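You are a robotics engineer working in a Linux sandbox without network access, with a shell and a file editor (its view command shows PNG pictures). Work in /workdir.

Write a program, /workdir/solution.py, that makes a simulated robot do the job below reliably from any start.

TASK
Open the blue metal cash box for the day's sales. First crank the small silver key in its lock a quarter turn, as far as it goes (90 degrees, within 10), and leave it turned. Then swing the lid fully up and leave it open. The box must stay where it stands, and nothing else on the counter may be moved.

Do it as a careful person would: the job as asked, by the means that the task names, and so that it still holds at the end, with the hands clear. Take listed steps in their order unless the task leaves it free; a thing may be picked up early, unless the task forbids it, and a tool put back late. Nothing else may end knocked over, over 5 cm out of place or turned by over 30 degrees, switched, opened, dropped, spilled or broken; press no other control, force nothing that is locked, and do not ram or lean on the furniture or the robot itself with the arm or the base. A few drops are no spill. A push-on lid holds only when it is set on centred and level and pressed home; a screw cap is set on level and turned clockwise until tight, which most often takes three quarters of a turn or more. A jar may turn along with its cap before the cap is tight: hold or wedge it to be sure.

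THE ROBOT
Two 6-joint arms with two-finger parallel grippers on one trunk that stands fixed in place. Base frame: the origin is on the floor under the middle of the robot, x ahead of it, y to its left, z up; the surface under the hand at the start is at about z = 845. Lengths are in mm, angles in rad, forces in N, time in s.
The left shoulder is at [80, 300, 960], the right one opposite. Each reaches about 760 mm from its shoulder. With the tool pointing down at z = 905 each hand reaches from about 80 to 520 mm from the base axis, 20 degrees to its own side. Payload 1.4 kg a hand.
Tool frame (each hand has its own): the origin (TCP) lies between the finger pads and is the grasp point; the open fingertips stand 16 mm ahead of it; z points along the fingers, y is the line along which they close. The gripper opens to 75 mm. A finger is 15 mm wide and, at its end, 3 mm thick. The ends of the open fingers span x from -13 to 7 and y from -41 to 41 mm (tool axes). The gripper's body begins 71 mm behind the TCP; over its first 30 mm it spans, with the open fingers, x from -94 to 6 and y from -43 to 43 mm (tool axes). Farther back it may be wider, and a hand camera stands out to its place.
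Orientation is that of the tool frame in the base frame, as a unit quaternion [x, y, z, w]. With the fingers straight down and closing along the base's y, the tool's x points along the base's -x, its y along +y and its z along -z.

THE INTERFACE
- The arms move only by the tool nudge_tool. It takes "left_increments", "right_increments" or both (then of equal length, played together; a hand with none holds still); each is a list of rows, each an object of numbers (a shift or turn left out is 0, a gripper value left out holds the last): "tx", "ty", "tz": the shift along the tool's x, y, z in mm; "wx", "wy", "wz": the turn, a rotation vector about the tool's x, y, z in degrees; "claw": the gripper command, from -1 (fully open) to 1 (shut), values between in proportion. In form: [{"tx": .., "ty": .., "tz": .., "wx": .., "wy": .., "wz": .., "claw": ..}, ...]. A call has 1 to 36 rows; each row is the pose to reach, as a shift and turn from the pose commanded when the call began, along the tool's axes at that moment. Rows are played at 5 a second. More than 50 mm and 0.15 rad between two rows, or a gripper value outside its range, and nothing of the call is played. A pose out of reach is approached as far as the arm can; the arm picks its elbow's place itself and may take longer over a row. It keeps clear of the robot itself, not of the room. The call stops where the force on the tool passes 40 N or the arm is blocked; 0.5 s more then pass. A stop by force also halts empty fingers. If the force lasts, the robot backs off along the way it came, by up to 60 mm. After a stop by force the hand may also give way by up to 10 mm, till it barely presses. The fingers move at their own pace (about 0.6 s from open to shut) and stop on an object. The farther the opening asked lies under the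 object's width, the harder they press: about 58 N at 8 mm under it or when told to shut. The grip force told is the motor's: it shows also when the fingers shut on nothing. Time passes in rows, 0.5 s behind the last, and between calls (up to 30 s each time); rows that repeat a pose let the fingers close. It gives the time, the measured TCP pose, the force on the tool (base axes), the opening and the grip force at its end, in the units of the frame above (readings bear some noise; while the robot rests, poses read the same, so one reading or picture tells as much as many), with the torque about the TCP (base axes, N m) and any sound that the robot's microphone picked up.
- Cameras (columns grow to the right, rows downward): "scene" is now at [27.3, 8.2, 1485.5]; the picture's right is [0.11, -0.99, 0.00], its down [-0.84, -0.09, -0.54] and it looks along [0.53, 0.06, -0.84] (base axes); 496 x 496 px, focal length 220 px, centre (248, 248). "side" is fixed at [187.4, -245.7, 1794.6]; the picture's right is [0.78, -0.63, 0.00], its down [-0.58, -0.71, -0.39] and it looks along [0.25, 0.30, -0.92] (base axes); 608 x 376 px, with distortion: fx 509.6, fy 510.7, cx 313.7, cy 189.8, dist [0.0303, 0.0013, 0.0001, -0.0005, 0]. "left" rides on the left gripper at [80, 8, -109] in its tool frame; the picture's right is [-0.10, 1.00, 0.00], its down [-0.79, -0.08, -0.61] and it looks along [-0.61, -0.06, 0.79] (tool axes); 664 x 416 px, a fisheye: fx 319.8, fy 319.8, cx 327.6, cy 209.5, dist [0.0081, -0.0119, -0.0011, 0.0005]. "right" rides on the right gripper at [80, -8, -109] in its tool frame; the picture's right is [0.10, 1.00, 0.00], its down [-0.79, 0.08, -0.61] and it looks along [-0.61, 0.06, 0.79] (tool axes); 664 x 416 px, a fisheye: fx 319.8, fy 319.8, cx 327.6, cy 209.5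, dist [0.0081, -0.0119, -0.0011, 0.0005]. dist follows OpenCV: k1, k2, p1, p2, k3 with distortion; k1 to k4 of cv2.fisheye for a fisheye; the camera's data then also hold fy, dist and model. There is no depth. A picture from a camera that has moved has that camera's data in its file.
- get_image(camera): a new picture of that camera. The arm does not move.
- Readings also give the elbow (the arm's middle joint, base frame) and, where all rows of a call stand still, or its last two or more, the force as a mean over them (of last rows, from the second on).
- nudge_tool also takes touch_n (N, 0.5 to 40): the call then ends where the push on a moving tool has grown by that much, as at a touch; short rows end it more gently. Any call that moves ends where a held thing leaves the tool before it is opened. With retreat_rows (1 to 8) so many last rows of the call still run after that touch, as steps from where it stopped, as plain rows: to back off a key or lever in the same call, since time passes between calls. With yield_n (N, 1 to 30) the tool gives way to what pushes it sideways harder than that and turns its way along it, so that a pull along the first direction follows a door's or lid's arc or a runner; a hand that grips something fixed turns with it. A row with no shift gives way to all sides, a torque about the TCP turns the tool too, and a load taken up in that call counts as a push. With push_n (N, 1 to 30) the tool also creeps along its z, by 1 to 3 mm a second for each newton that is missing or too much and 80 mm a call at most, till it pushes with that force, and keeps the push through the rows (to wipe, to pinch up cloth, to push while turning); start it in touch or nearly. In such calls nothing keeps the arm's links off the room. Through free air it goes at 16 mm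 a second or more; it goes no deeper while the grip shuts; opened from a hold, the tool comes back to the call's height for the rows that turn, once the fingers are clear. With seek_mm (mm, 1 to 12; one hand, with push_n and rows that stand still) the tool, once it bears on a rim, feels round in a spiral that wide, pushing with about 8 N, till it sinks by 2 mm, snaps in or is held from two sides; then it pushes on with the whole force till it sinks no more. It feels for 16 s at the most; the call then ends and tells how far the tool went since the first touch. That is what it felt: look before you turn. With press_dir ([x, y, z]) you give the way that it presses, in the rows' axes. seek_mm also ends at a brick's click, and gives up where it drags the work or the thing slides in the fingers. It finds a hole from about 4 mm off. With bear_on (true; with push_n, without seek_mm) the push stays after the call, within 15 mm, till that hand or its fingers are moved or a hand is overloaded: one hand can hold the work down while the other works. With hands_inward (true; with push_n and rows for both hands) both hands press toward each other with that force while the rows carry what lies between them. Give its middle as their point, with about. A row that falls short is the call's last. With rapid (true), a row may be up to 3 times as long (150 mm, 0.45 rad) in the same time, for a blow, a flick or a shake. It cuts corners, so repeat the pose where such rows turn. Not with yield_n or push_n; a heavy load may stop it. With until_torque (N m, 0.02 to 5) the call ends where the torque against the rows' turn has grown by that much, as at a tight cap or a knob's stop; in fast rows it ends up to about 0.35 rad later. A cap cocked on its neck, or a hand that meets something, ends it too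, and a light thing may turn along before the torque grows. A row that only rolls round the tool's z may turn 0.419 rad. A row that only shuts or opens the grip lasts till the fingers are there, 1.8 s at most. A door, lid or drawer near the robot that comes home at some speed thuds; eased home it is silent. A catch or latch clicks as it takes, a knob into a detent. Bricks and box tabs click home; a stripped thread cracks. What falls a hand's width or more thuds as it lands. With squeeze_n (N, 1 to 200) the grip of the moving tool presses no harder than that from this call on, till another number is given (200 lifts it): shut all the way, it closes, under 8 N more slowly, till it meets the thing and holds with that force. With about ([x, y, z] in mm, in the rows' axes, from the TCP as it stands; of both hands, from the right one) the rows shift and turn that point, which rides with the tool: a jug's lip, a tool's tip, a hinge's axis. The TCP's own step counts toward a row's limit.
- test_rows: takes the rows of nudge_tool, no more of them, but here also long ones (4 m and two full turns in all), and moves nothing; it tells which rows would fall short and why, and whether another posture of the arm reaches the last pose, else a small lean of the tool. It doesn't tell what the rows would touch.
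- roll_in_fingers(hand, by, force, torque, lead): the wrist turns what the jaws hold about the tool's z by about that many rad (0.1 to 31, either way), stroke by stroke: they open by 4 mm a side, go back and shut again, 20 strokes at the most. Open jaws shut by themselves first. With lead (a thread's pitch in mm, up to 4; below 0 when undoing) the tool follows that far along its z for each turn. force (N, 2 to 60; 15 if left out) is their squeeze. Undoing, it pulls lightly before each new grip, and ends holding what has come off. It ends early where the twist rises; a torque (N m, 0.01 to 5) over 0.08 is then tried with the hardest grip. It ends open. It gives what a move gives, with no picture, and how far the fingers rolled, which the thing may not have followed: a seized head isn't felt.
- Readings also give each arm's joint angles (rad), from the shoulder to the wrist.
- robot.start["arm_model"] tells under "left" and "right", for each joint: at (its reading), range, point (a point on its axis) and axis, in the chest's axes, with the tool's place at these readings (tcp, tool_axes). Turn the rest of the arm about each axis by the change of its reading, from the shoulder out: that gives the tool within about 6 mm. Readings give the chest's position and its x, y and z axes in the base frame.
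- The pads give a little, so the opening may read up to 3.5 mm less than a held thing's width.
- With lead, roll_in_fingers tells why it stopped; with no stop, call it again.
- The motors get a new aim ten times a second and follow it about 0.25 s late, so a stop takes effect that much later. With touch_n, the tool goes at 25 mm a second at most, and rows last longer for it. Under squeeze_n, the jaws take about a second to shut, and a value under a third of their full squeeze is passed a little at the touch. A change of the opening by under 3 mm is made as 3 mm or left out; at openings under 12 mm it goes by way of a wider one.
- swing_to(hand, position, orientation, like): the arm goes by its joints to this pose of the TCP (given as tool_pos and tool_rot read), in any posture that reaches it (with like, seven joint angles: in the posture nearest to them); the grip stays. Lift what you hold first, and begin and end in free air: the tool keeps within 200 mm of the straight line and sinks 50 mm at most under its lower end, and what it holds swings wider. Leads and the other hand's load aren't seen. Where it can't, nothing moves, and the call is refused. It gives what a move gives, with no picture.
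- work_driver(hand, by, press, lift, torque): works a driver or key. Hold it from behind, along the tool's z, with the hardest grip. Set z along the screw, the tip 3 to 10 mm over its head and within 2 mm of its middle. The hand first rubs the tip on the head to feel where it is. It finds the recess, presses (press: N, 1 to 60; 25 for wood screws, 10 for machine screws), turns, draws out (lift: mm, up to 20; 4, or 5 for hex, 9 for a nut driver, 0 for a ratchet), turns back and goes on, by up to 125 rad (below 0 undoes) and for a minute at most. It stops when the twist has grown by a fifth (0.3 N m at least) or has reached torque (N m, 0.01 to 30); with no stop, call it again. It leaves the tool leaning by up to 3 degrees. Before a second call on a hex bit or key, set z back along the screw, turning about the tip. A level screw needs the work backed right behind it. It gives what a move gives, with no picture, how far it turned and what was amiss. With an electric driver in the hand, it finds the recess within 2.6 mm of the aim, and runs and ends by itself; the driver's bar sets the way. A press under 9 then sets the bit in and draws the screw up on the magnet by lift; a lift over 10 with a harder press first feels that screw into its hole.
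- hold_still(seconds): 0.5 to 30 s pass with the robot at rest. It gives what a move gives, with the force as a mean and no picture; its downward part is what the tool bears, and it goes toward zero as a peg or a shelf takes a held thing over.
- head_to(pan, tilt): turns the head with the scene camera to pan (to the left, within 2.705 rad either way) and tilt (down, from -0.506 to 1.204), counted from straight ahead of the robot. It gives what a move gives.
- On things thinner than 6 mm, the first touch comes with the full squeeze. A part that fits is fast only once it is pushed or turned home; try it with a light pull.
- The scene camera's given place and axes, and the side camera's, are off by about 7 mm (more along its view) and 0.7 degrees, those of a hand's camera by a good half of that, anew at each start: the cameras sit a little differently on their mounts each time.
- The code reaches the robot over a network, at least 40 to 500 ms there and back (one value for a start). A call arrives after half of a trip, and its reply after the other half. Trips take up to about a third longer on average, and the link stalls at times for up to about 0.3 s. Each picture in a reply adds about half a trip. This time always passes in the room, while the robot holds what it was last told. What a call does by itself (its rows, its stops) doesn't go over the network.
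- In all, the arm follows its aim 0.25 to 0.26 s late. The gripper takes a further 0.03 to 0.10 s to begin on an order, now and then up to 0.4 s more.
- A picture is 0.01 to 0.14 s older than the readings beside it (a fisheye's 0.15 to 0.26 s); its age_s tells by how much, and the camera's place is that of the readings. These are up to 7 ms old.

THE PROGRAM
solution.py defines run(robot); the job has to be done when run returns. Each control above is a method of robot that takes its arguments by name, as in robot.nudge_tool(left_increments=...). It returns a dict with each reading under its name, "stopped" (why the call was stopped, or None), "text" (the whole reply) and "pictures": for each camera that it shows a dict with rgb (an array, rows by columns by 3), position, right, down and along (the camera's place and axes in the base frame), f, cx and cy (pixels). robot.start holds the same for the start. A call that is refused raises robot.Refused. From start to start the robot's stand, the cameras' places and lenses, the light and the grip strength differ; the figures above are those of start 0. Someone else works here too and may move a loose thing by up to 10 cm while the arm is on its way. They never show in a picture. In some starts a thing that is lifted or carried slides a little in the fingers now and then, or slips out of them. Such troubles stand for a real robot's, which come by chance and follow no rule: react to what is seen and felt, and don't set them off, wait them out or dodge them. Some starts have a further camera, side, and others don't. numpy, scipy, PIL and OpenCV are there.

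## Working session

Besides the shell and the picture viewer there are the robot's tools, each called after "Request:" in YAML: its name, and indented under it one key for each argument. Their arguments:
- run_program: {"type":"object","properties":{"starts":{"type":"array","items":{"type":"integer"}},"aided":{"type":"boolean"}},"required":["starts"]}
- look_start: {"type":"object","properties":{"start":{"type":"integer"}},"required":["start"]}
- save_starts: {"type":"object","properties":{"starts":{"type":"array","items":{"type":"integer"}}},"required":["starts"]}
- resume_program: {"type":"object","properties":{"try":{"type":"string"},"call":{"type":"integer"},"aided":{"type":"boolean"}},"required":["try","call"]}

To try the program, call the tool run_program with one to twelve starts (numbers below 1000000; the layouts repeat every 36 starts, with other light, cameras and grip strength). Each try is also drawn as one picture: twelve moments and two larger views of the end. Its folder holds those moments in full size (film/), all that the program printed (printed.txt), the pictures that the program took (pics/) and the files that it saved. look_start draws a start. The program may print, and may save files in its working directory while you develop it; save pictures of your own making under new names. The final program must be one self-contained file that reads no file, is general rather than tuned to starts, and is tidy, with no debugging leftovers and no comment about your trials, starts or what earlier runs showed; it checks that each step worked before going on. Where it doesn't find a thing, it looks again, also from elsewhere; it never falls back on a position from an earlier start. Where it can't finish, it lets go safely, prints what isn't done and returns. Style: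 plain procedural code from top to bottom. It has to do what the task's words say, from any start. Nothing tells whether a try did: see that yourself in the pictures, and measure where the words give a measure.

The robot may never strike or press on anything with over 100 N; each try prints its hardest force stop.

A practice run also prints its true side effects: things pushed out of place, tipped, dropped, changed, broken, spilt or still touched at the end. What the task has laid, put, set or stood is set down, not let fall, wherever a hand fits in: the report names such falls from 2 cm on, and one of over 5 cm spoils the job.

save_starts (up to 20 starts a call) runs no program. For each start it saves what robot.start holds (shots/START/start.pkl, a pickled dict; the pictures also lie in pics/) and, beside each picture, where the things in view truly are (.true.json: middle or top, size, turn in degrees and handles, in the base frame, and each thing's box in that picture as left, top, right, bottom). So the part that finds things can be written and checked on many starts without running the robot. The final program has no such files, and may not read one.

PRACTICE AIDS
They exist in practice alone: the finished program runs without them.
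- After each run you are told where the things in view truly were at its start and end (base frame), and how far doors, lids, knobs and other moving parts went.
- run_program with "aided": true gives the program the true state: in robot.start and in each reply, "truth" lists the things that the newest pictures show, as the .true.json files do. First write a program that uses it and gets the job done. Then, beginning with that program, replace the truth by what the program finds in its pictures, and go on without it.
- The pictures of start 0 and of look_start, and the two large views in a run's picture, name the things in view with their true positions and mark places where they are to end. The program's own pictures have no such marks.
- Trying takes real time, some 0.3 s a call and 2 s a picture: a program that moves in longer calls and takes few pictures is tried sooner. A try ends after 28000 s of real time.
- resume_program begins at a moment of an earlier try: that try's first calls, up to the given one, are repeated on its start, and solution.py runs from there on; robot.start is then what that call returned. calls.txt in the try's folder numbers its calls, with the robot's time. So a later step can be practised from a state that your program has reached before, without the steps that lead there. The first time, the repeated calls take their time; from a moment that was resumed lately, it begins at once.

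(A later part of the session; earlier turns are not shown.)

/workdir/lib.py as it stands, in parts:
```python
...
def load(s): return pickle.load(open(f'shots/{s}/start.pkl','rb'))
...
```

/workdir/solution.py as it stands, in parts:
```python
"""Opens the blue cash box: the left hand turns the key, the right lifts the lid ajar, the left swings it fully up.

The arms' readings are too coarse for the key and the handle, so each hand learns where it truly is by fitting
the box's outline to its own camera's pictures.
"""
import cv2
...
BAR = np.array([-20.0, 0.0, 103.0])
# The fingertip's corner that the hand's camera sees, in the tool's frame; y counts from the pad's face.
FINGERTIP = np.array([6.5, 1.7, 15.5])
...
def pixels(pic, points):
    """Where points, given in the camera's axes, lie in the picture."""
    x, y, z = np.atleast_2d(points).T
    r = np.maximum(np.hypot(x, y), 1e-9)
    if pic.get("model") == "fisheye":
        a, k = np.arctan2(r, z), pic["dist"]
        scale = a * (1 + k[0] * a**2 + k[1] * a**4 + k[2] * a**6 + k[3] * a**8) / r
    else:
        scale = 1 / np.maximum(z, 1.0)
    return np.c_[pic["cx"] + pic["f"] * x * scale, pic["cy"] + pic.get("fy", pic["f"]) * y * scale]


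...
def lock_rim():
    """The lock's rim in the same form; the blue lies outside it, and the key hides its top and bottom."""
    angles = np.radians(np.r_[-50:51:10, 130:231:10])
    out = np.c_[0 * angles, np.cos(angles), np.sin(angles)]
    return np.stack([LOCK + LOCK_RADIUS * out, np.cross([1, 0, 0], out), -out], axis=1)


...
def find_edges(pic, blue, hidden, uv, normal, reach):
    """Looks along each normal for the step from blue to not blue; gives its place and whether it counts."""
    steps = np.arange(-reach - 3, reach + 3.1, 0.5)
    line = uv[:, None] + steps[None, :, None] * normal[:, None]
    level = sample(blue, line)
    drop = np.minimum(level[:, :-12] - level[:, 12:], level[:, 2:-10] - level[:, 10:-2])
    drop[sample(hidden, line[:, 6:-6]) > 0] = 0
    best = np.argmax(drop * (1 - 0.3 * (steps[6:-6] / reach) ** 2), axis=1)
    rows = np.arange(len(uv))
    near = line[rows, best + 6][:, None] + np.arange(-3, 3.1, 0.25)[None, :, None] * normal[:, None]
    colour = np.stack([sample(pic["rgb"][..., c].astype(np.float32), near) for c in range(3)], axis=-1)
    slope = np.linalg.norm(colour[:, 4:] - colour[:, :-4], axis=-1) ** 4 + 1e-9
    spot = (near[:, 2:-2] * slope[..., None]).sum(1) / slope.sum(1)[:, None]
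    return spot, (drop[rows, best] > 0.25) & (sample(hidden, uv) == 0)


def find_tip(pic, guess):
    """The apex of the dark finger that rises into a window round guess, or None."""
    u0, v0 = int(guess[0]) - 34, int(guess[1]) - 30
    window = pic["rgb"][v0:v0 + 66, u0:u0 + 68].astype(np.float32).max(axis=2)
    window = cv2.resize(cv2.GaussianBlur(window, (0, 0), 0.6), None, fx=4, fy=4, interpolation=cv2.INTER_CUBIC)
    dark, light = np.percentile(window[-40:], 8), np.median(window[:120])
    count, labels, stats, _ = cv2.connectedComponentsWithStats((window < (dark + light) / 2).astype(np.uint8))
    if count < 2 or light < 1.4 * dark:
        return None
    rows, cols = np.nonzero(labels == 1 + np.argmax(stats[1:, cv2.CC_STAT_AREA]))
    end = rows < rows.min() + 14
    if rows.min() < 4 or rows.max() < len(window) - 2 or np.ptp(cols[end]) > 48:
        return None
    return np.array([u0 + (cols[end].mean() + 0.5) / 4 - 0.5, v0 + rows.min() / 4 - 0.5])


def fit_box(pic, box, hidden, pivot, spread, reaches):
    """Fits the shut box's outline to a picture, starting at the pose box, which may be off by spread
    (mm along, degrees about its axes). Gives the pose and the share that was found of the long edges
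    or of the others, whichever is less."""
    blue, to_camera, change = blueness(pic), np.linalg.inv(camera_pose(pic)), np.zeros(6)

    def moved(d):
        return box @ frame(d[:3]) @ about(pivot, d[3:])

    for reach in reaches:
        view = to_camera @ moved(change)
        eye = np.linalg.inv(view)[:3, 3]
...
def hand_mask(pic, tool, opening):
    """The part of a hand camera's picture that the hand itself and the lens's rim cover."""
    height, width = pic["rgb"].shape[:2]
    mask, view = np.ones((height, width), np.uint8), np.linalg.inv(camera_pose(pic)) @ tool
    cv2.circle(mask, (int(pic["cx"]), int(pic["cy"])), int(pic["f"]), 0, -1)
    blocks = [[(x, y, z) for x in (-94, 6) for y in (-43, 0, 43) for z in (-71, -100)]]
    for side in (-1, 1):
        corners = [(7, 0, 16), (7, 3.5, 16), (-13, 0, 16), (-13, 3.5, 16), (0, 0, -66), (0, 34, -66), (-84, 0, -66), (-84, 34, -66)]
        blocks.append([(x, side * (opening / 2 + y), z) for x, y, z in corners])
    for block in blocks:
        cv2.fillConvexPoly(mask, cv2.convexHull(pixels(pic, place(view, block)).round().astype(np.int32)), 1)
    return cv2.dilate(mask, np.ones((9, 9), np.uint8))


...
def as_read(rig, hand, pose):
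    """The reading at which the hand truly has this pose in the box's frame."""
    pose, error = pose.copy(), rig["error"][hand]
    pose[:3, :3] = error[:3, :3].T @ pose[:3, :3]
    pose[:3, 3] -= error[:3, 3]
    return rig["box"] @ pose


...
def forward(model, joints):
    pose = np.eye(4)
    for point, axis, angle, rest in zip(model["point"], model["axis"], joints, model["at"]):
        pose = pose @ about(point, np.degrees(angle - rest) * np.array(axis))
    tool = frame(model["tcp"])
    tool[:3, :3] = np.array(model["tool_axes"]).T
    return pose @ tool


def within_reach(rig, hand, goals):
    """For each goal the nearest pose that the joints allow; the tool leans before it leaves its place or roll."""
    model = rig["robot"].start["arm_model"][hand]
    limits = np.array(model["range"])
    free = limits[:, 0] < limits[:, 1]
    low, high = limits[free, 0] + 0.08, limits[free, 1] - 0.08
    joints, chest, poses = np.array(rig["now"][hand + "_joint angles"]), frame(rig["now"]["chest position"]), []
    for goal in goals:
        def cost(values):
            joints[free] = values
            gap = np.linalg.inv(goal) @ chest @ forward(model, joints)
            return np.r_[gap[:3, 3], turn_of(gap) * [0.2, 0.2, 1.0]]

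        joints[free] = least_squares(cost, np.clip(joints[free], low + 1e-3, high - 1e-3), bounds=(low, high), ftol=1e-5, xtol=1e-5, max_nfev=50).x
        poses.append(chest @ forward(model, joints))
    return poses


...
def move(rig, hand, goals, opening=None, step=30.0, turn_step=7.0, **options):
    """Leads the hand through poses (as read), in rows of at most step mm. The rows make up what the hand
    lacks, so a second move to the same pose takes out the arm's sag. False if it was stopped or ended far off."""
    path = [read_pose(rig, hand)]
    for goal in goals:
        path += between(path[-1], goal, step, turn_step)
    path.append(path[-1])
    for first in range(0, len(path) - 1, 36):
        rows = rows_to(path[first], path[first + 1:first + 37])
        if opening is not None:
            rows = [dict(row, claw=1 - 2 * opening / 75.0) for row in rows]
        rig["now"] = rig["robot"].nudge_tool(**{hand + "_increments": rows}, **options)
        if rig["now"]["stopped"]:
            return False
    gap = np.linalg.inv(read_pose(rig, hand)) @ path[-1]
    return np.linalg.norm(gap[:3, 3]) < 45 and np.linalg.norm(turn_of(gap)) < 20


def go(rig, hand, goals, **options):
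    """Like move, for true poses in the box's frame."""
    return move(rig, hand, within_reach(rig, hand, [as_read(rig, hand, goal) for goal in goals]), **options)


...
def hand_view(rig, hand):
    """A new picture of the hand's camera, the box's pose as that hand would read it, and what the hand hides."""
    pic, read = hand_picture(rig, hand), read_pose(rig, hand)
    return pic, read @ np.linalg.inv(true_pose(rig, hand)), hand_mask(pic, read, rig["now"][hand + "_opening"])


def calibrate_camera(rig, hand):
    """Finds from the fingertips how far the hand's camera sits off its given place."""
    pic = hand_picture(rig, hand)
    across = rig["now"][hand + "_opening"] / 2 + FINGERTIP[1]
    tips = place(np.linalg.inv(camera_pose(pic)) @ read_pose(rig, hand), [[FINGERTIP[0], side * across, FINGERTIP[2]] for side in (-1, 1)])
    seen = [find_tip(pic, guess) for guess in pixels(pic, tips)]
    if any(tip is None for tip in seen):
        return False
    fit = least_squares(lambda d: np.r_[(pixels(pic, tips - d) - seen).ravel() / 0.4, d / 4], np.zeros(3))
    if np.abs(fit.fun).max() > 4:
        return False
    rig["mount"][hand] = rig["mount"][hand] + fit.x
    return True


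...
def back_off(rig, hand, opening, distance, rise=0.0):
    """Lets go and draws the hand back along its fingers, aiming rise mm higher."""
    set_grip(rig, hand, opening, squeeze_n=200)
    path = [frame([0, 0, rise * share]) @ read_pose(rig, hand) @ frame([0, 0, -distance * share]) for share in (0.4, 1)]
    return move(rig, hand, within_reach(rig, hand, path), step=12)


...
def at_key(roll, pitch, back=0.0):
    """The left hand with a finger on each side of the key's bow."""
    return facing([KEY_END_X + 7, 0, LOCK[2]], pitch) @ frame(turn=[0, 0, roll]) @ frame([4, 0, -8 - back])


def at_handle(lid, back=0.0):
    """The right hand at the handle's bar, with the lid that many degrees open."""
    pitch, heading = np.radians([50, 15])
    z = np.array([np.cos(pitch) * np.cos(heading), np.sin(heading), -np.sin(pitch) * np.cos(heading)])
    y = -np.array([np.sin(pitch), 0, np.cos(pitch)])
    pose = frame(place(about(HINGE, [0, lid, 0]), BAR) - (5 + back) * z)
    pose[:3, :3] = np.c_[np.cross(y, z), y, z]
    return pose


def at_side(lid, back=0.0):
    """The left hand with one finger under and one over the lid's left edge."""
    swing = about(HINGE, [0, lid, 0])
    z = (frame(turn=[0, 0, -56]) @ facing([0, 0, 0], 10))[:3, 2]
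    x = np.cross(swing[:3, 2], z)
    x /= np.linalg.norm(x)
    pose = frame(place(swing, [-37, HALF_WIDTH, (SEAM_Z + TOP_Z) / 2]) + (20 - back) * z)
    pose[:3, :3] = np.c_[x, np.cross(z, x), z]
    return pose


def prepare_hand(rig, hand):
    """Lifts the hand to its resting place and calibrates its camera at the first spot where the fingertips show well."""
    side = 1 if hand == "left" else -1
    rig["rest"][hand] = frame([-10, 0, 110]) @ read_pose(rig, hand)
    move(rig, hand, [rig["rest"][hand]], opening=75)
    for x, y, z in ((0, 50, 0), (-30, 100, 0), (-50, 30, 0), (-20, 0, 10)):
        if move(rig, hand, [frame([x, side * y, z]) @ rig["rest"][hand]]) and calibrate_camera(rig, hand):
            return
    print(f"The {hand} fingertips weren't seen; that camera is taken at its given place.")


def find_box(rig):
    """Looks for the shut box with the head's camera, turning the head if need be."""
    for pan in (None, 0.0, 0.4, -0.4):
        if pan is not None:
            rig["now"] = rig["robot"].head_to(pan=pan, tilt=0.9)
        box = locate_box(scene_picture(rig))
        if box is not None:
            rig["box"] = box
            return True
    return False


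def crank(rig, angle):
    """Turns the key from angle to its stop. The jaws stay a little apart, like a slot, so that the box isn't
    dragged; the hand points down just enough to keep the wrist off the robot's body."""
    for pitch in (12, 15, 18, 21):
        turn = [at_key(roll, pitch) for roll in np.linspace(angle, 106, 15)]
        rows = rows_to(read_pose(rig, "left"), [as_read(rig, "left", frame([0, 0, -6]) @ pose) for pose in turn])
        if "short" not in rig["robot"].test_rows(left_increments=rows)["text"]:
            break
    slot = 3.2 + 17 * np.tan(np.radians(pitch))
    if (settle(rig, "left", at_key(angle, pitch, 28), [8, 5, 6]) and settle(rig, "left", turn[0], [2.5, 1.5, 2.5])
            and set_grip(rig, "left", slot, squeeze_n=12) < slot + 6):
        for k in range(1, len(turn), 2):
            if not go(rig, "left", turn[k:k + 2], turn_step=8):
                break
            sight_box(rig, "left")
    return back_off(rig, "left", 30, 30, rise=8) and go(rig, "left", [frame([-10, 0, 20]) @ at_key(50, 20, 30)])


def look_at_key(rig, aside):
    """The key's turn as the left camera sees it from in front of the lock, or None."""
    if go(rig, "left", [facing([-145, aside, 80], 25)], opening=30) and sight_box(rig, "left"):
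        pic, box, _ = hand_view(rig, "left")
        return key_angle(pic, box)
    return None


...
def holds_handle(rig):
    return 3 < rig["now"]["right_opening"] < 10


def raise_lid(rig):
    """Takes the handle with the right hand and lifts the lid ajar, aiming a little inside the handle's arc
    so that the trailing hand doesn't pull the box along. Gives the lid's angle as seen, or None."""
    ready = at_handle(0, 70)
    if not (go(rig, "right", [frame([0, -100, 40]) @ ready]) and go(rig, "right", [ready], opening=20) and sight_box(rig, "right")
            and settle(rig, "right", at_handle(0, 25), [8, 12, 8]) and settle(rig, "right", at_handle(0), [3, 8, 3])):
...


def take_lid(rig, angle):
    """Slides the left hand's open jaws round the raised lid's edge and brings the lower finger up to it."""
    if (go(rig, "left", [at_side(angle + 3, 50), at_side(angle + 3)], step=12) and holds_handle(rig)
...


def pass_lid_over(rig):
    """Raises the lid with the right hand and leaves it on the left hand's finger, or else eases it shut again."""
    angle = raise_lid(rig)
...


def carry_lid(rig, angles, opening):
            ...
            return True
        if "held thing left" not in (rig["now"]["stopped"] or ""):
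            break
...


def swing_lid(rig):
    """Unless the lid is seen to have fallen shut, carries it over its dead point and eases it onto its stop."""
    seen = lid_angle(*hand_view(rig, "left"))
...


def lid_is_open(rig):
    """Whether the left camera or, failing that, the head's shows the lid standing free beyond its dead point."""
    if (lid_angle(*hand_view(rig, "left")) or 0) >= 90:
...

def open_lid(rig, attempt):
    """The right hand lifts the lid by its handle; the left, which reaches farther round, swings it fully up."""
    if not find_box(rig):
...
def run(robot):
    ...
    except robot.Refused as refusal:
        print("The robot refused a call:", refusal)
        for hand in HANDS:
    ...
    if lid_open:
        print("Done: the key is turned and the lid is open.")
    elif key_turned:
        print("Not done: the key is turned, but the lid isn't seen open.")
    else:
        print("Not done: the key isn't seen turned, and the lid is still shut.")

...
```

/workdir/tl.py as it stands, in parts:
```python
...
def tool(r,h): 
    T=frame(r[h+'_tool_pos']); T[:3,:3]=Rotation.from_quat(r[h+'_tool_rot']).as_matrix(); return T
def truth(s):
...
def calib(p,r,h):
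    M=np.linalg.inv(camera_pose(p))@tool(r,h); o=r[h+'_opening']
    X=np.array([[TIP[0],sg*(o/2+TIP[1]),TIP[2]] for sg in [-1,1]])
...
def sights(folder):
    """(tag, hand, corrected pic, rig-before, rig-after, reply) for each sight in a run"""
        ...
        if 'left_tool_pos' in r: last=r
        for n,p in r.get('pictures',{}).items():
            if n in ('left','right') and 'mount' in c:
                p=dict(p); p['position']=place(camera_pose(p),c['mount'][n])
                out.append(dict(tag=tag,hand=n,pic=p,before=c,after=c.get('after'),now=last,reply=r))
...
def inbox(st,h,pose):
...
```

```bash
cd /workdir && cat > final.py <<'E'
"""Opens the blue cash box: the left hand turns the key, the right lifts the lid ajar, the left swings it fully up.

The arms' readings are too coarse for the key and the handle, so each hand learns where it truly is
by fitting the box's outline to its own camera's pictures. Lengths are in mm, angles in degrees.
"""
import cv2
import numpy as np
from scipy.ndimage import map_coordinates
from scipy.optimize import least_squares
from scipy.spatial.transform import Rotation

HANDS = ("left", "right")
COUNTER_Z = 845.0
KEY_TURNED = 85

# The box's shape in its own frame: origin under its middle, x away from the lock, y to the left, z up.
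HALF_DEPTH, HALF_WIDTH, SEAM_Z, TOP_Z = 80.0, 125.0, 53.0, 80.0
LOCK, LOCK_RADIUS, KEY_END_X = np.array([-82.0, 0.0, 35.0]), 10.0, -111.0
HINGE = np.array([83.0, 0.0, 53.0])
BAR = np.array([-20.0, 0.0, 103.0])

# The fingertip's corner that the hand's camera sees, in the tool's frame; y counts from the pad's face.
FINGERTIP = np.array([6.5, 1.7, 15.5])


# ---------------------------------------------------------------- Geometry

def frame(pos=(0, 0, 0), turn=(0, 0, 0)):
    """A pose as a 4 x 4 matrix, from a position and a rotation vector."""
    pose = np.eye(4)
    pose[:3, :3] = Rotation.from_rotvec(turn, degrees=True).as_matrix()
    pose[:3, 3] = pos
    return pose


def about(point, turn):
    return frame(point, turn) @ frame(-np.asarray(point, float))


def turn_of(pose):
    return Rotation.from_matrix(pose[:3, :3]).as_rotvec(degrees=True)


def place(pose, points):
    return np.asarray(points, float) @ pose[:3, :3].T + pose[:3, 3]


# ---------------------------------------------------------------- Pictures

def camera_pose(pic):
    pose = frame(pic["position"])
    pose[:3, :3] = Rotation.from_matrix(np.array([pic["right"], pic["down"], pic["along"]]).T).as_matrix()
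    return pose


def pixels(pic, points):
    """Where points, given in the camera's axes, lie in the picture."""
    x, y, z = np.atleast_2d(points).T
    r = np.maximum(np.hypot(x, y), 1e-9)
    if pic.get("model") == "fisheye":
        a, k = np.arctan2(r, z), pic["dist"]
        scale = a * (1 + k[0] * a**2 + k[1] * a**4 + k[2] * a**6 + k[3] * a**8) / r
    else:
        scale = 1 / np.maximum(z, 1.0)
    return np.c_[pic["cx"] + pic["f"] * x * scale, pic["cy"] + pic.get("fy", pic["f"]) * y * scale]


def blueness(pic):
    rgb = cv2.GaussianBlur(pic["rgb"].astype(np.float32), (0, 0), 0.7) + 6
    return np.log(rgb[..., 2] / rgb[..., 0])


def sample(image, uv):
    return map_coordinates(image, [uv[..., 1], uv[..., 0]], order=1, mode="nearest")


def no_mask(pic):
    return np.zeros(pic["rgb"].shape[:2], np.uint8)


def hand_mask(pic, tool, opening):
    """The part of a hand camera's picture that the hand itself and the lens's rim cover."""
    mask, view = no_mask(pic) + 1, np.linalg.inv(camera_pose(pic)) @ tool
    cv2.circle(mask, (int(pic["cx"]), int(pic["cy"])), int(pic["f"]), 0, -1)
    body = [(x, y, z) for x in (-94, 6) for y in (-43, 0, 43) for z in (-71, -100)]
    finger = [(x, y, 16) for x in (-13, 7) for y in (0, 3.5)] + [(x, y, -66) for x in (-84, 0) for y in (0, 34)]
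    fingers = [[(x, side * (opening / 2 + y), z) for x, y, z in finger] for side in (-1, 1)]
    for block in [body, *fingers]:
        cv2.fillConvexPoly(mask, cv2.convexHull(pixels(pic, place(view, block)).round().astype(np.int32)), 1)
    return cv2.dilate(mask, np.ones((9, 9), np.uint8))


def visible(hidden, uv):
    return (uv > 4).all(1) & (uv < np.array(hidden.shape[::-1]) - 5).all(1) & (sample(hidden, uv) == 0)


def outline(bottom, eye, spacing=6.0):
    """Points on the outline of the box from height bottom up, as seen from eye,
    each with its edge's direction and its outward direction."""
    bounds, found = np.array([[-HALF_DEPTH, -HALF_WIDTH, bottom], [HALF_DEPTH, HALF_WIDTH, TOP_Z]]), []
    for along in range(3):
        a, b = (along + 1) % 3, (along + 2) % 3
        for i, j in ((0, 0), (0, 1), (1, 0), (1, 1)):
            if ((eye[a] - bounds[i, a]) * (i - 0.5) > 0) == ((eye[b] - bounds[j, b]) * (j - 0.5) > 0):
                continue
            for s in np.arange(bounds[0, along] + spacing / 2, bounds[1, along], spacing):
                row = np.zeros((3, 3))
                row[0, [along, a, b]] = s, bounds[i, a], bounds[j, b]
                row[1, along] = 1
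                row[2, [a, b]] = i - 0.5, j - 0.5
                found.append(row)
    return np.array(found)


def lock_rim():
    """The lock's rim in the same form; the blue lies outside it, and the key hides its top and bottom."""
    angles = np.radians(np.r_[-50:51:10, 130:231:10])
    out = np.c_[0 * angles, np.cos(angles), np.sin(angles)]
    return np.stack([LOCK + LOCK_RADIUS * out, np.cross([1, 0, 0], out), -out], axis=1)


def edge_normals(pic, view, edges):
    """The edge points' places in the picture, and the direction there that leads out of the blue."""
    uv = pixels(pic, place(view, edges[:, 0]))
    tangent = pixels(pic, place(view, edges[:, 0] + edges[:, 1])) - uv
    normal = tangent[:, ::-1] * [1, -1] / np.linalg.norm(tangent, axis=1, keepdims=True)
    outward = pixels(pic, place(view, edges[:, 0] + edges[:, 2])) - uv
    return uv, normal * np.sign((normal * outward).sum(1, keepdims=True))


def find_edges(pic, blue, hidden, uv, normal, reach):
    """Looks along each normal for the step from blue to not blue; gives its place and whether it counts."""
    steps = np.arange(-reach - 3, reach + 3.1, 0.5)
    line = uv[:, None] + steps[None, :, None] * normal[:, None]
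    level = sample(blue, line)
    drop = np.minimum(level[:, :-12] - level[:, 12:], level[:, 2:-10] - level[:, 10:-2])
    drop[sample(hidden, line[:, 6:-6]) > 0] = 0
    best = np.argmax(drop * (1 - 0.3 * (steps[6:-6] / reach) ** 2), axis=1)
    rows = np.arange(len(uv))
    near = line[rows, best + 6][:, None] + np.arange(-3, 3.1, 0.25)[None, :, None] * normal[:, None]
    colour = np.stack([sample(pic["rgb"][..., c].astype(np.float32), near) for c in range(3)], axis=-1)
    slope = np.linalg.norm(colour[:, 4:] - colour[:, :-4], axis=-1) ** 4 + 1e-9
    spot = (near[:, 2:-2] * slope[..., None]).sum(1) / slope.sum(1)[:, None]
    return spot, drop[rows, best] > 0.25


def fit_box(pic, box, hidden, pivot, spread, reaches):
    """Fits the shut box's outline to a picture, starting at the pose box, which may be off by spread
    (along and about its axes), with edge searches of these reaches (px). Gives the pose and the share
    that was found of the long edges or of the others, whichever is less."""
    blue, to_camera = blueness(pic), np.linalg.inv(camera_pose(pic))
    change, spread = np.zeros(6), np.array(spread, float)

    def moved(d):
        return box @ frame(d[:3]) @ about(pivot, d[3:])

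    def misses(d):
        return ((pixels(pic, place(to_camera @ moved(d), edges[:, 0])) - spot) * normal).sum(1)

    def cost(d):
        miss = misses(d)[found] / max(0.5, reach / 6)
        return np.r_[0.5 * miss / (1 + miss**2 / 4) ** 0.4, d / spread]

    for reach in reaches:
        view = to_camera @ moved(change)
        eye = np.linalg.inv(view)[:3, 3]
        edges = outline(0, eye)
        if eye[2] < 10:  # From this low the counter's edge hides the box's foot.
            edges = edges[edges[:, 0, 2] > 22]
        if reach <= 8 and np.linalg.norm(eye - LOCK) < min(260, 1.4 * (LOCK[0] - eye[0])):
            edges = np.concatenate([edges, lock_rim()])
        uv, normal = edge_normals(pic, view, edges)
        seen = visible(hidden, uv)
        if seen.sum() < 20:
            return box, 0.0
        edges, normal = edges[seen], normal[seen]
        spot, found = find_edges(pic, blue, hidden, uv[seen], normal, reach)
        change = least_squares(cost, change, x_scale=spread, max_nfev=15).x
    fits, long = found & (np.abs(misses(change)) < 2), edges[:, 1, 1] == 1
    return moved(change), min(fits[group].sum() / max(group.sum(), 6) for group in (long, ~long))


def locate_box(pic):
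    """The shut box's pose on the counter from a picture of the head's camera, or None."""
    _, labels, stats, _ = cv2.connectedComponentsWithStats((blueness(pic) > 0.25).astype(np.uint8))
    axes, eye = camera_pose(pic)[:3, :3], camera_pose(pic)[:3, 3]
    for label in 1 + np.argsort(-stats[1:, cv2.CC_STAT_AREA])[:4]:
        rows, cols = np.nonzero(labels == label)
        rays = np.c_[(cols - pic["cx"]) / pic["f"], (rows - pic["cy"]) / pic["f"], np.ones(len(rows))] @ axes.T
        if len(rays) < 200 or rays[:, 2].max() > -0.2:
            continue
        spots = eye + rays * (COUNTER_Z + 0.6 * TOP_Z - eye[2]) / rays[:, 2:]
        middle, _, angle = cv2.minAreaRect(spots[:, :2].astype(np.float32))
        guess = frame([*middle, COUNTER_Z], [0, 0, (angle + 45) % 90 - 45])
        box, share = fit_box(pic, guess, no_mask(pic), (0, 0, 0), (40, 40, 10, 0.1, 0.1, 15), (10, 6, 3, 2))
        if share > 0.6:
            ray = box[:3, 3] - eye
            return frame(ray * (COUNTER_Z - box[2, 3]) / ray[2]) @ box
    return None


def key_angle(pic, box):
    """The key's turn at which the outer edge of its bow stands out most, or None if it nowhere does."""
    view, angles, scores = np.linalg.inv(camera_pose(pic)) @ box, np.arange(-20, 112, 2), []
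    colours = np.log(pic["rgb"].astype(np.float32) + 20).transpose(2, 0, 1)
    strip = [(KEY_END_X, y, LOCK[2] + z) for y in np.linspace(-3.5, 3.5, 15) for z in np.linspace(-10, 10, 21)]
    for angle in angles:
        uv = pixels(pic, place(view @ about(LOCK, [angle, 0, 0]), strip))
        profile = np.array([sample(colour, uv).reshape(15, 21).mean(1) for colour in colours])
        scores.append((np.diff(profile) ** 2).sum())
    return float(angles[np.argmax(scores)]) if max(scores) > 0.035 else None


def lid_angle(pic, box, hidden):
    """The lid's turn at which its outline fits the picture best, or None if it fits nowhere."""
    blue, angles, scores = blueness(pic), np.arange(0, 112, 2), []
    for angle in angles:
        view = np.linalg.inv(camera_pose(pic)) @ box @ about(HINGE, [0, angle, 0])
        uv, normal = edge_normals(pic, view, outline(SEAM_Z, np.linalg.inv(view)[:3, 3]))
        inside, outside = sample(blue, uv - 3 * normal), sample(blue, uv + 3 * normal)
        steps = np.clip(np.minimum(inside - outside, 2 * inside), 0, 0.5)[visible(hidden, uv)]
        scores.append(2 * steps.sum() / max(len(steps), 20))
    return float(angles[np.argmax(scores)]) if max(scores) > 0.2 else None


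def find_tip(pic, guess):
    """The apex of the dark finger that rises into a window round guess, or None."""
    u0, v0 = int(guess[0]) - 34, int(guess[1]) - 30
    window = pic["rgb"][v0:v0 + 66, u0:u0 + 68].astype(np.float32).max(axis=2)
    window = cv2.resize(cv2.GaussianBlur(window, (0, 0), 0.6), None, fx=4, fy=4, interpolation=cv2.INTER_CUBIC)
    dark, light = np.percentile(window[-40:], 8), np.median(window[:120])
    count, labels, stats, _ = cv2.connectedComponentsWithStats((window < (dark + light) / 2).astype(np.uint8))
    if count < 2 or light < 1.4 * dark:
        return None
    rows, cols = np.nonzero(labels == 1 + np.argmax(stats[1:, cv2.CC_STAT_AREA]))
    end = rows < rows.min() + 14
    if rows.min() < 4 or rows.max() < len(window) - 2 or np.ptp(cols[end]) > 48:
        return None
    return np.array([u0 + (cols[end].mean() + 0.5) / 4 - 0.5, v0 + rows.min() / 4 - 0.5])


# ---------------------------------------------------------------- Moving the arms

def read_pose(rig, hand):
    pose = frame(rig["now"][hand + "_tool_pos"])
    pose[:3, :3] = Rotation.from_quat(rig["now"][hand + "_tool_rot"]).as_matrix()
    return pose


def true_pose(rig, hand):
    """Where the hand truly is, in the box's frame."""
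    pose, error = np.linalg.inv(rig["box"]) @ read_pose(rig, hand), rig["error"][hand]
    pose[:3, :3] = error[:3, :3] @ pose[:3, :3]
    pose[:3, 3] += error[:3, 3]
    return pose


def as_read(rig, hand, pose):
    """The reading at which the hand truly has this pose in the box's frame."""
    pose, error = pose.copy(), rig["error"][hand]
    pose[:3, :3] = error[:3, :3].T @ pose[:3, :3]
    pose[:3, 3] -= error[:3, 3]
    return rig["box"] @ pose


def forward(model, joints):
    """The tool's pose in the chest's frame at these joint angles (rad)."""
    pose = np.eye(4)
    for point, axis, angle, rest in zip(model["point"], model["axis"], joints, model["at"]):
        pose = pose @ about(point, np.degrees(angle - rest) * np.array(axis))
    tool = frame(model["tcp"])
    tool[:3, :3] = np.array(model["tool_axes"]).T
    return pose @ tool


def within_reach(rig, hand, goals):
    """For each goal the nearest pose that the joints allow; the tool leans before it leaves its place or roll."""
    model = rig["robot"].start["arm_model"][hand]
    limits = np.array(model["range"])
    free = limits[:, 0] < limits[:, 1]
    low, high = limits[free, 0] + 0.08, limits[free, 1] - 0.08
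    joints, chest, poses = np.array(rig["now"][hand + "_joint angles"]), frame(rig["now"]["chest position"]), []

    def cost(values):
        joints[free] = values
        gap = np.linalg.inv(goal) @ chest @ forward(model, joints)
        return np.r_[gap[:3, 3], turn_of(gap) * [0.2, 0.2, 1.0]]

    for goal in goals:
        guess = np.clip(joints[free], low + 1e-3, high - 1e-3)
        joints[free] = least_squares(cost, guess, bounds=(low, high), ftol=1e-5, xtol=1e-5, max_nfev=50).x
        poses.append(chest @ forward(model, joints))
    return poses


def between(start, goal, step, turn_step):
    shift, turn = goal[:3, 3] - start[:3, 3], turn_of(goal @ np.linalg.inv(start))
    count = int(np.ceil(max(np.linalg.norm(shift) / step, np.linalg.norm(turn) / turn_step, 1e-3)))
    return [frame(shift * k / count) @ about(start[:3, 3], turn * k / count) @ start for k in range(1, count + 1)]


def rows_to(start, poses):
    changes, names = [np.linalg.inv(start) @ pose for pose in poses], ("tx", "ty", "tz", "wx", "wy", "wz")
    return [dict(zip(names, np.r_[change[:3, 3], turn_of(change)].tolist())) for change in changes]


def move(rig, hand, goals, opening=None, step=30.0, turn_step=7.0, **options):
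    """Leads the hand through poses (as read), in rows of at most step mm. The rows make up what the hand
    lacks, so a second move to the same pose takes out the arm's sag. False if it was stopped or ended far off."""
    path = [read_pose(rig, hand)]
    for goal in goals:
        path += between(path[-1], goal, step, turn_step)
    path.append(path[-1])
    for first in range(0, len(path) - 1, 36):
        rows = rows_to(path[first], path[first + 1:first + 37])
        if opening is not None:
            rows = [dict(row, claw=1 - 2 * opening / 75.0) for row in rows]
        rig["now"] = rig["robot"].nudge_tool(**{hand + "_increments": rows}, **options)
        if rig["now"]["stopped"]:
            return False
    gap = np.linalg.inv(read_pose(rig, hand)) @ path[-1]
    return np.linalg.norm(gap[:3, 3]) < 45 and np.linalg.norm(turn_of(gap)) < 20


def go(rig, hand, goals, **options):
    """Like move, for true poses in the box's frame."""
    return move(rig, hand, within_reach(rig, hand, [as_read(rig, hand, goal) for goal in goals]), **options)


def set_grip(rig, hand, opening, squeeze):
    move(rig, hand, [read_pose(rig, hand)], opening, squeeze_n=squeeze)
    return rig["now"][hand + "_opening"]


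def back_off(rig, hand, opening, distance, rise=0.0):
    """Lets go and draws the hand back along its fingers, aiming rise mm higher."""
    set_grip(rig, hand, opening, 200)
    path = [frame([0, 0, rise * part]) @ read_pose(rig, hand) @ frame([0, 0, -distance * part]) for part in (0.4, 1)]
    return move(rig, hand, within_reach(rig, hand, path), step=12)


# ---------------------------------------------------------------- Looking

def scene_picture(rig):
    return rig["robot"].get_image(camera="scene")["pictures"]["scene"]


def hand_picture(rig, hand):
    pic = dict(rig["robot"].get_image(camera=hand)["pictures"][hand])
    pic["position"] = place(camera_pose(pic), rig["mount"][hand])
    return pic


def hand_view(rig, hand):
    """A new picture of the hand's camera, the box's pose as that hand would read it, and what the hand hides."""
    pic, read = hand_picture(rig, hand), read_pose(rig, hand)
    return pic, read @ np.linalg.inv(true_pose(rig, hand)), hand_mask(pic, read, rig["now"][hand + "_opening"])


def calibrate_camera(rig, hand):
    """Finds from the fingertips how far the hand's camera sits off its given place."""
    pic = hand_picture(rig, hand)
    tip = FINGERTIP + [0, rig["now"][hand + "_opening"] / 2, 0]
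    tips = place(np.linalg.inv(camera_pose(pic)) @ read_pose(rig, hand), [tip * [1, -1, 1], tip])
    seen = [find_tip(pic, guess) for guess in pixels(pic, tips)]
    if any(spot is None for spot in seen):
        return False
    fit = least_squares(lambda d: np.r_[(pixels(pic, tips - d) - seen).ravel() / 0.4, d / 4], np.zeros(3))
    if np.abs(fit.fun).max() > 4:
        return False
    rig["mount"][hand] = fit.x
    return True


def find_box(rig):
    """Looks for the shut box with the head's camera, turning the head if need be."""
    for pan in (None, 0.0, 0.4, -0.4):
        if pan is not None:
            rig["now"] = rig["robot"].head_to(pan=pan, tilt=0.9)
        box = locate_box(scene_picture(rig))
        if box is not None:
            rig["box"] = box
            return True
    return False


def sight_box(rig, hand):
    """Takes a picture with the hand's camera and learns from the shut box where the hand truly is. It searches
    near the expected place and far round it, and keeps the near fit unless the other is clearly better."""
    read, pivot, view = read_pose(rig, hand), true_pose(rig, hand)[:3, 3], hand_view(rig, hand)
    near = fit_box(*view, pivot, (6, 6, 6, 2, 1.5, 2), (20, 12, 8, 5, 3))
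    far = fit_box(*view, pivot, (25, 25, 25, 6, 6, 6), (60, 40, 25, 12, 8, 5, 3))
    box, share = far if far[1] > near[1] + 0.1 else near
    if share < 0.5:
        return False
    true, nominal = np.linalg.inv(box) @ read, np.linalg.inv(rig["box"]) @ read
    rig["error"][hand] = frame(true[:3, 3] - nominal[:3, 3], turn_of(true @ np.linalg.inv(nominal)))
    return True


def settle(rig, hand, goal, tolerance):
    """Brings the hand to a true pose by turns of moving and looking, to within tolerance along the box's axes."""
    for _ in range(6):
        if not (go(rig, hand, [goal], step=10) and sight_box(rig, hand)):
            return False
        miss = np.abs(true_pose(rig, hand) - goal)[:3, 3] / tolerance
        if miss.max() < 1:
            return True
    return miss.max() < 2


def prepare_hand(rig, hand):
    """Lifts the hand to its resting place and calibrates its camera at the first spot where the fingertips show."""
    side = 1 if hand == "left" else -1
    rig["rest"][hand] = frame([-10, 0, 110]) @ read_pose(rig, hand)
    move(rig, hand, [rig["rest"][hand]], opening=75)
    for x, y, z in ((0, 50, 0), (-30, 100, 0), (-50, 30, 0), (-20, 0, 10)):
        if move(rig, hand, [frame([x, side * y, z]) @ rig["rest"][hand]]) and calibrate_camera(rig, hand):
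            return
    print(f"The {hand} fingertips weren't seen; that camera is taken at its given place.")


# ---------------------------------------------------------------- The key

def facing(pos, pitch):
    """A tool pose that points at the box's front, pitch degrees downward, with the fingers closing sideways."""
    return frame(pos, [0, 90 + pitch, 0])


def at_key(roll, pitch, back=0.0):
    """The left hand with a finger on each side of the key's bow."""
    return facing([KEY_END_X + 7, 0, LOCK[2]], pitch) @ frame(turn=[0, 0, roll]) @ frame([4, 0, -8 - back])


def look_at_key(rig, aside):
    """The key's turn as the left camera sees it from in front of the lock, or None."""
    if go(rig, "left", [facing([-145, aside, 80], 25)], opening=30) and sight_box(rig, "left"):
        pic, box, _ = hand_view(rig, "left")
        return key_angle(pic, box)
    return None


def crank(rig, angle):
    """Turns the key from angle to its stop. The jaws stay a little apart, like a slot, so that the box isn't
    dragged, and roll on by that play; the hand points down just enough to keep the wrist off the robot's body."""
    for pitch in (12, 15, 18, 21):
        turn = [at_key(roll, pitch) for roll in np.linspace(angle, 106, 15)]
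        rows = rows_to(read_pose(rig, "left"), [as_read(rig, "left", frame([0, 0, -6]) @ pose) for pose in turn])
        if "short" not in rig["robot"].test_rows(left_increments=rows)["text"]:
            break
    slot = 3.2 + 17 * np.tan(np.radians(pitch))
    if (settle(rig, "left", at_key(angle, pitch, 28), [8, 5, 6])
            and settle(rig, "left", turn[0], [2.5, 1.5, 2.5])
            and set_grip(rig, "left", slot, 12) < slot + 6):
        for k in range(1, len(turn), 2):
            if not go(rig, "left", turn[k:k + 2], turn_step=8):
                break
            sight_box(rig, "left")
    return back_off(rig, "left", 30, 30, rise=8) and go(rig, "left", [frame([-10, 0, 20]) @ at_key(50, 20, 30)])


def turn_key(rig, attempt):
    """Turns the key with the left hand until its camera shows it at the stop. Each attempt looks from a new place."""
    if not find_box(rig):
        return False
    aside, angle = (0, 13, -10)[attempt], None
    way_in = [facing([-150, 150, 155], 60), facing([-150, 3 * aside, 135], 50)]
    if go(rig, "left", way_in) and sight_box(rig, "left"):
        angle = look_at_key(rig, aside)
    for _ in range(2):
        if angle is None or angle >= KEY_TURNED or not crank(rig, max(angle - 10 * attempt, 0)):
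            break
        angle = look_at_key(rig, aside)
    go(rig, "left", way_in[::-1])
    move(rig, "left", [rig["rest"]["left"]])
    return angle is not None and angle >= KEY_TURNED


# ---------------------------------------------------------------- The lid

def at_handle(lid, back=0.0):
    """The right hand at the handle's bar, with the lid that many degrees open."""
    pitch, heading = np.radians([50, 15])
    z = np.array([np.cos(pitch) * np.cos(heading), np.sin(heading), -np.sin(pitch) * np.cos(heading)])
    y = -np.array([np.sin(pitch), 0, np.cos(pitch)])
    pose = frame(place(about(HINGE, [0, lid, 0]), BAR) - (5 + back) * z)
    pose[:3, :3] = np.c_[np.cross(y, z), y, z]
    return pose


def at_side(lid, back=0.0):
    """The left hand with one finger under and one over the lid's left edge."""
    swing = about(HINGE, [0, lid, 0])
    z = (frame(turn=[0, 0, -56]) @ facing([0, 0, 0], 10))[:3, 2]
    x = np.cross(swing[:3, 2], z)
    x /= np.linalg.norm(x)
    pose = frame(place(swing, [-37, HALF_WIDTH, (SEAM_Z + TOP_Z) / 2]) + (20 - back) * z)
    pose[:3, :3] = np.c_[x, np.cross(z, x), z]
    return pose


def angle_at_hand(rig, hand):
    """The lid's angle that goes with the hand's place on its arc."""
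    here, pose_for = true_pose(rig, hand)[:3, 3], at_side if hand == "left" else at_handle
    return min(range(100), key=lambda lid: np.linalg.norm(pose_for(lid)[:3, 3] - here))


def holds_handle(rig):
    return 3 < rig["now"]["right_opening"] < 10


def raise_lid(rig):
    """Takes the handle with the right hand and lifts the lid ajar, aiming a little inside the handle's arc
    so that the trailing hand doesn't pull the box along. Gives the lid's angle as seen, or None."""
    if not (go(rig, "right", [frame([0, -100, 40]) @ at_handle(0, 70)])
            and go(rig, "right", [at_handle(0, 70)], opening=20)
            and sight_box(rig, "right")
            and settle(rig, "right", at_handle(0, 25), [8, 12, 8])
            and settle(rig, "right", at_handle(0), [3, 8, 3])):
        return None
    set_grip(rig, "right", 0, 20)
    held = true_pose(rig, "right")
    for lid in (3, 9, 15, 20, 25, 25, 28, 31):
        shift = place(about(HINGE, [0, lid, 0]), BAR + [1, 0, -0.5]) - BAR
        if not (holds_handle(rig) and go(rig, "right", [frame(shift) @ held], step=5)):
            return None
        if lid >= 25:
            seen = lid_angle(*hand_view(rig, "left"))
            if seen is not None and seen >= 22 and abs(seen - angle_at_hand(rig, "right")) < 10:
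                return seen
    return None


def take_lid(rig, angle):
    """Slides the left hand's open jaws round the raised lid's edge and brings the lower finger up to it."""
    if (go(rig, "left", [at_side(angle + 3, 50), at_side(angle + 3)], step=12)
            and holds_handle(rig)
            and go(rig, "left", [at_side(angle + 9)], step=6)):
        return True
    back_off(rig, "left", 66, 70)
    return False


def pass_lid_over(rig):
    """Raises the lid with the right hand and leaves it on the left hand's finger, or else eases it shut again."""
    angle = raise_lid(rig)
    taken = angle is not None and take_lid(rig, angle)
    if not taken and holds_handle(rig):
        go(rig, "right", [at_handle(lid) for lid in np.linspace(angle_at_hand(rig, "right"), -3, 12)[1:]], step=10)
    back_off(rig, "right", 20, 50)
    move(rig, "right", [frame([-40, -150, 20]) @ read_pose(rig, "right"), rig["rest"]["right"]])
    return taken


def carry_lid(rig, angles, opening):
    """Leads the lid through these angles. It may rock between the loose jaws; a stop for that is no failure."""
    for _ in range(4):
        reached = angle_at_hand(rig, "left")
        ahead = [lid for lid in angles if lid > reached] or [angles[-1]]
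        if go(rig, "left", [at_side(lid) for lid in ahead], opening=opening, step=12):
            return True
        if "held thing left" not in (rig["now"]["stopped"] or ""):
            break
    return False


def swing_lid(rig):
    """Unless the lid is seen to have fallen shut, carries it over its dead point and eases it onto its stop."""
    seen = lid_angle(*hand_view(rig, "left"))
    if (seen is None or seen > 10) and carry_lid(rig, [*range(43, 68, 5), *range(68, 93, 3)], 42):
        carry_lid(rig, range(93, 100), 52)
    back_off(rig, "left", 72, 90)


def lid_is_open(rig):
    """Whether the left camera or, failing that, the head's shows the lid standing free beyond its dead point."""
    if (lid_angle(*hand_view(rig, "left")) or 0) >= 90:
        return True
    pic = scene_picture(rig)
    return (lid_angle(pic, rig["box"], no_mask(pic)) or 0) >= 84


def open_lid(rig, attempt):
    """The right hand lifts the lid by its handle; the left, which reaches farther round, swings it fully up."""
    if not find_box(rig):
        return False
    beside, opened = frame([0, 0, 20 + 20 * attempt]) @ at_side(30, 100), False
    if (go(rig, "left", [beside], opening=66)
            and sight_box(rig, "left")
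            and settle(rig, "left", at_side(28, 60), 10)
            and pass_lid_over(rig)):
        swing_lid(rig)
        opened = lid_is_open(rig)
    go(rig, "left", [beside])
    move(rig, "left", [rig["rest"]["left"]])
    return opened


# ---------------------------------------------------------------- The job

def run(robot):
    rig = {
        "robot": robot,
        "now": robot.start,  # the latest readings
        "box": None,  # the box's pose in the base frame
        "rest": {},  # each hand's resting pose, as read
        "error": {hand: np.eye(4) for hand in HANDS},  # how far each hand truly lies from its reading
        "mount": {hand: np.zeros(3) for hand in HANDS},  # how far each hand's camera sits from its given place
    }
    key_turned = lid_open = False
    try:
        for hand in HANDS:
            prepare_hand(rig, hand)
        key_turned = any(turn_key(rig, attempt) for attempt in range(3))
        lid_open = key_turned and any(open_lid(rig, attempt) for attempt in range(3))
    except robot.Refused as refusal:
        print("The robot refused a call:", refusal)
        for hand in HANDS:
            back_off(rig, hand, min(rig["now"][hand + "_opening"] + 20, 75), 50, rise=10)
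    if lid_open:
        print("Done: the key is turned and the lid is open.")
    elif key_turned:
        print("Not done: the key is turned, but the lid isn't seen open.")
    else:
        print("Not done: the key isn't seen turned, and the lid is still shut.")
E
cp final.py solution.py; python -m pyflakes solution.py 2>&1 | head; awk 'length>120' solution.py; wc solution.py
python - <<'E'
# the tidied file must give the same vision results as the dev files
import solution as N, vis as O, pickle, numpy as np
from tl import sights, tool, inbox
for s in (0,5,29):
    p=pickle.load(open(f'shots/{s}/start.pkl','rb'))['pictures']['scene']
    print(np.abs(N.locate_box(p)-O.locate_box(p)).max())
d=0
for s in sights('runs/012_start13'):
    h=s['hand']; read=tool(s['now'],h)
    if s['before']['box'] is None: continue
    T=inbox(s['before'],h,read); box=read@np.linalg.inv(T); o=s['now'][h+'_opening']
    m=O.hand_mask(s['pic'],read,o); assert (m==N.hand_mask(s['pic'],read,o)).all()
    a=O.fit_box(s['pic'],box,m,T[:3,3],np.array([6,6,6,2,1.5,2]),(20,12,8,5,3)); b=N.fit_box(s['pic'],box,m,T[:3,3],(6,6,6,2,1.5,2),(20,12,8,5,3))
    d=max(d,np.abs(a[0]-b[0]).max(),abs(a[1]-b[1])); assert O.lid_angle(s['pic'],box,m)==N.lid_angle(s['pic'],box,m) and O.key_angle(s['pic'],box)==N.key_angle(s['pic'],box)
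print(d)
E
```

```text
python3.13: No module named pyflakes
  625  3785 28219 solution.py
0.0
0.0
0.0
0
```

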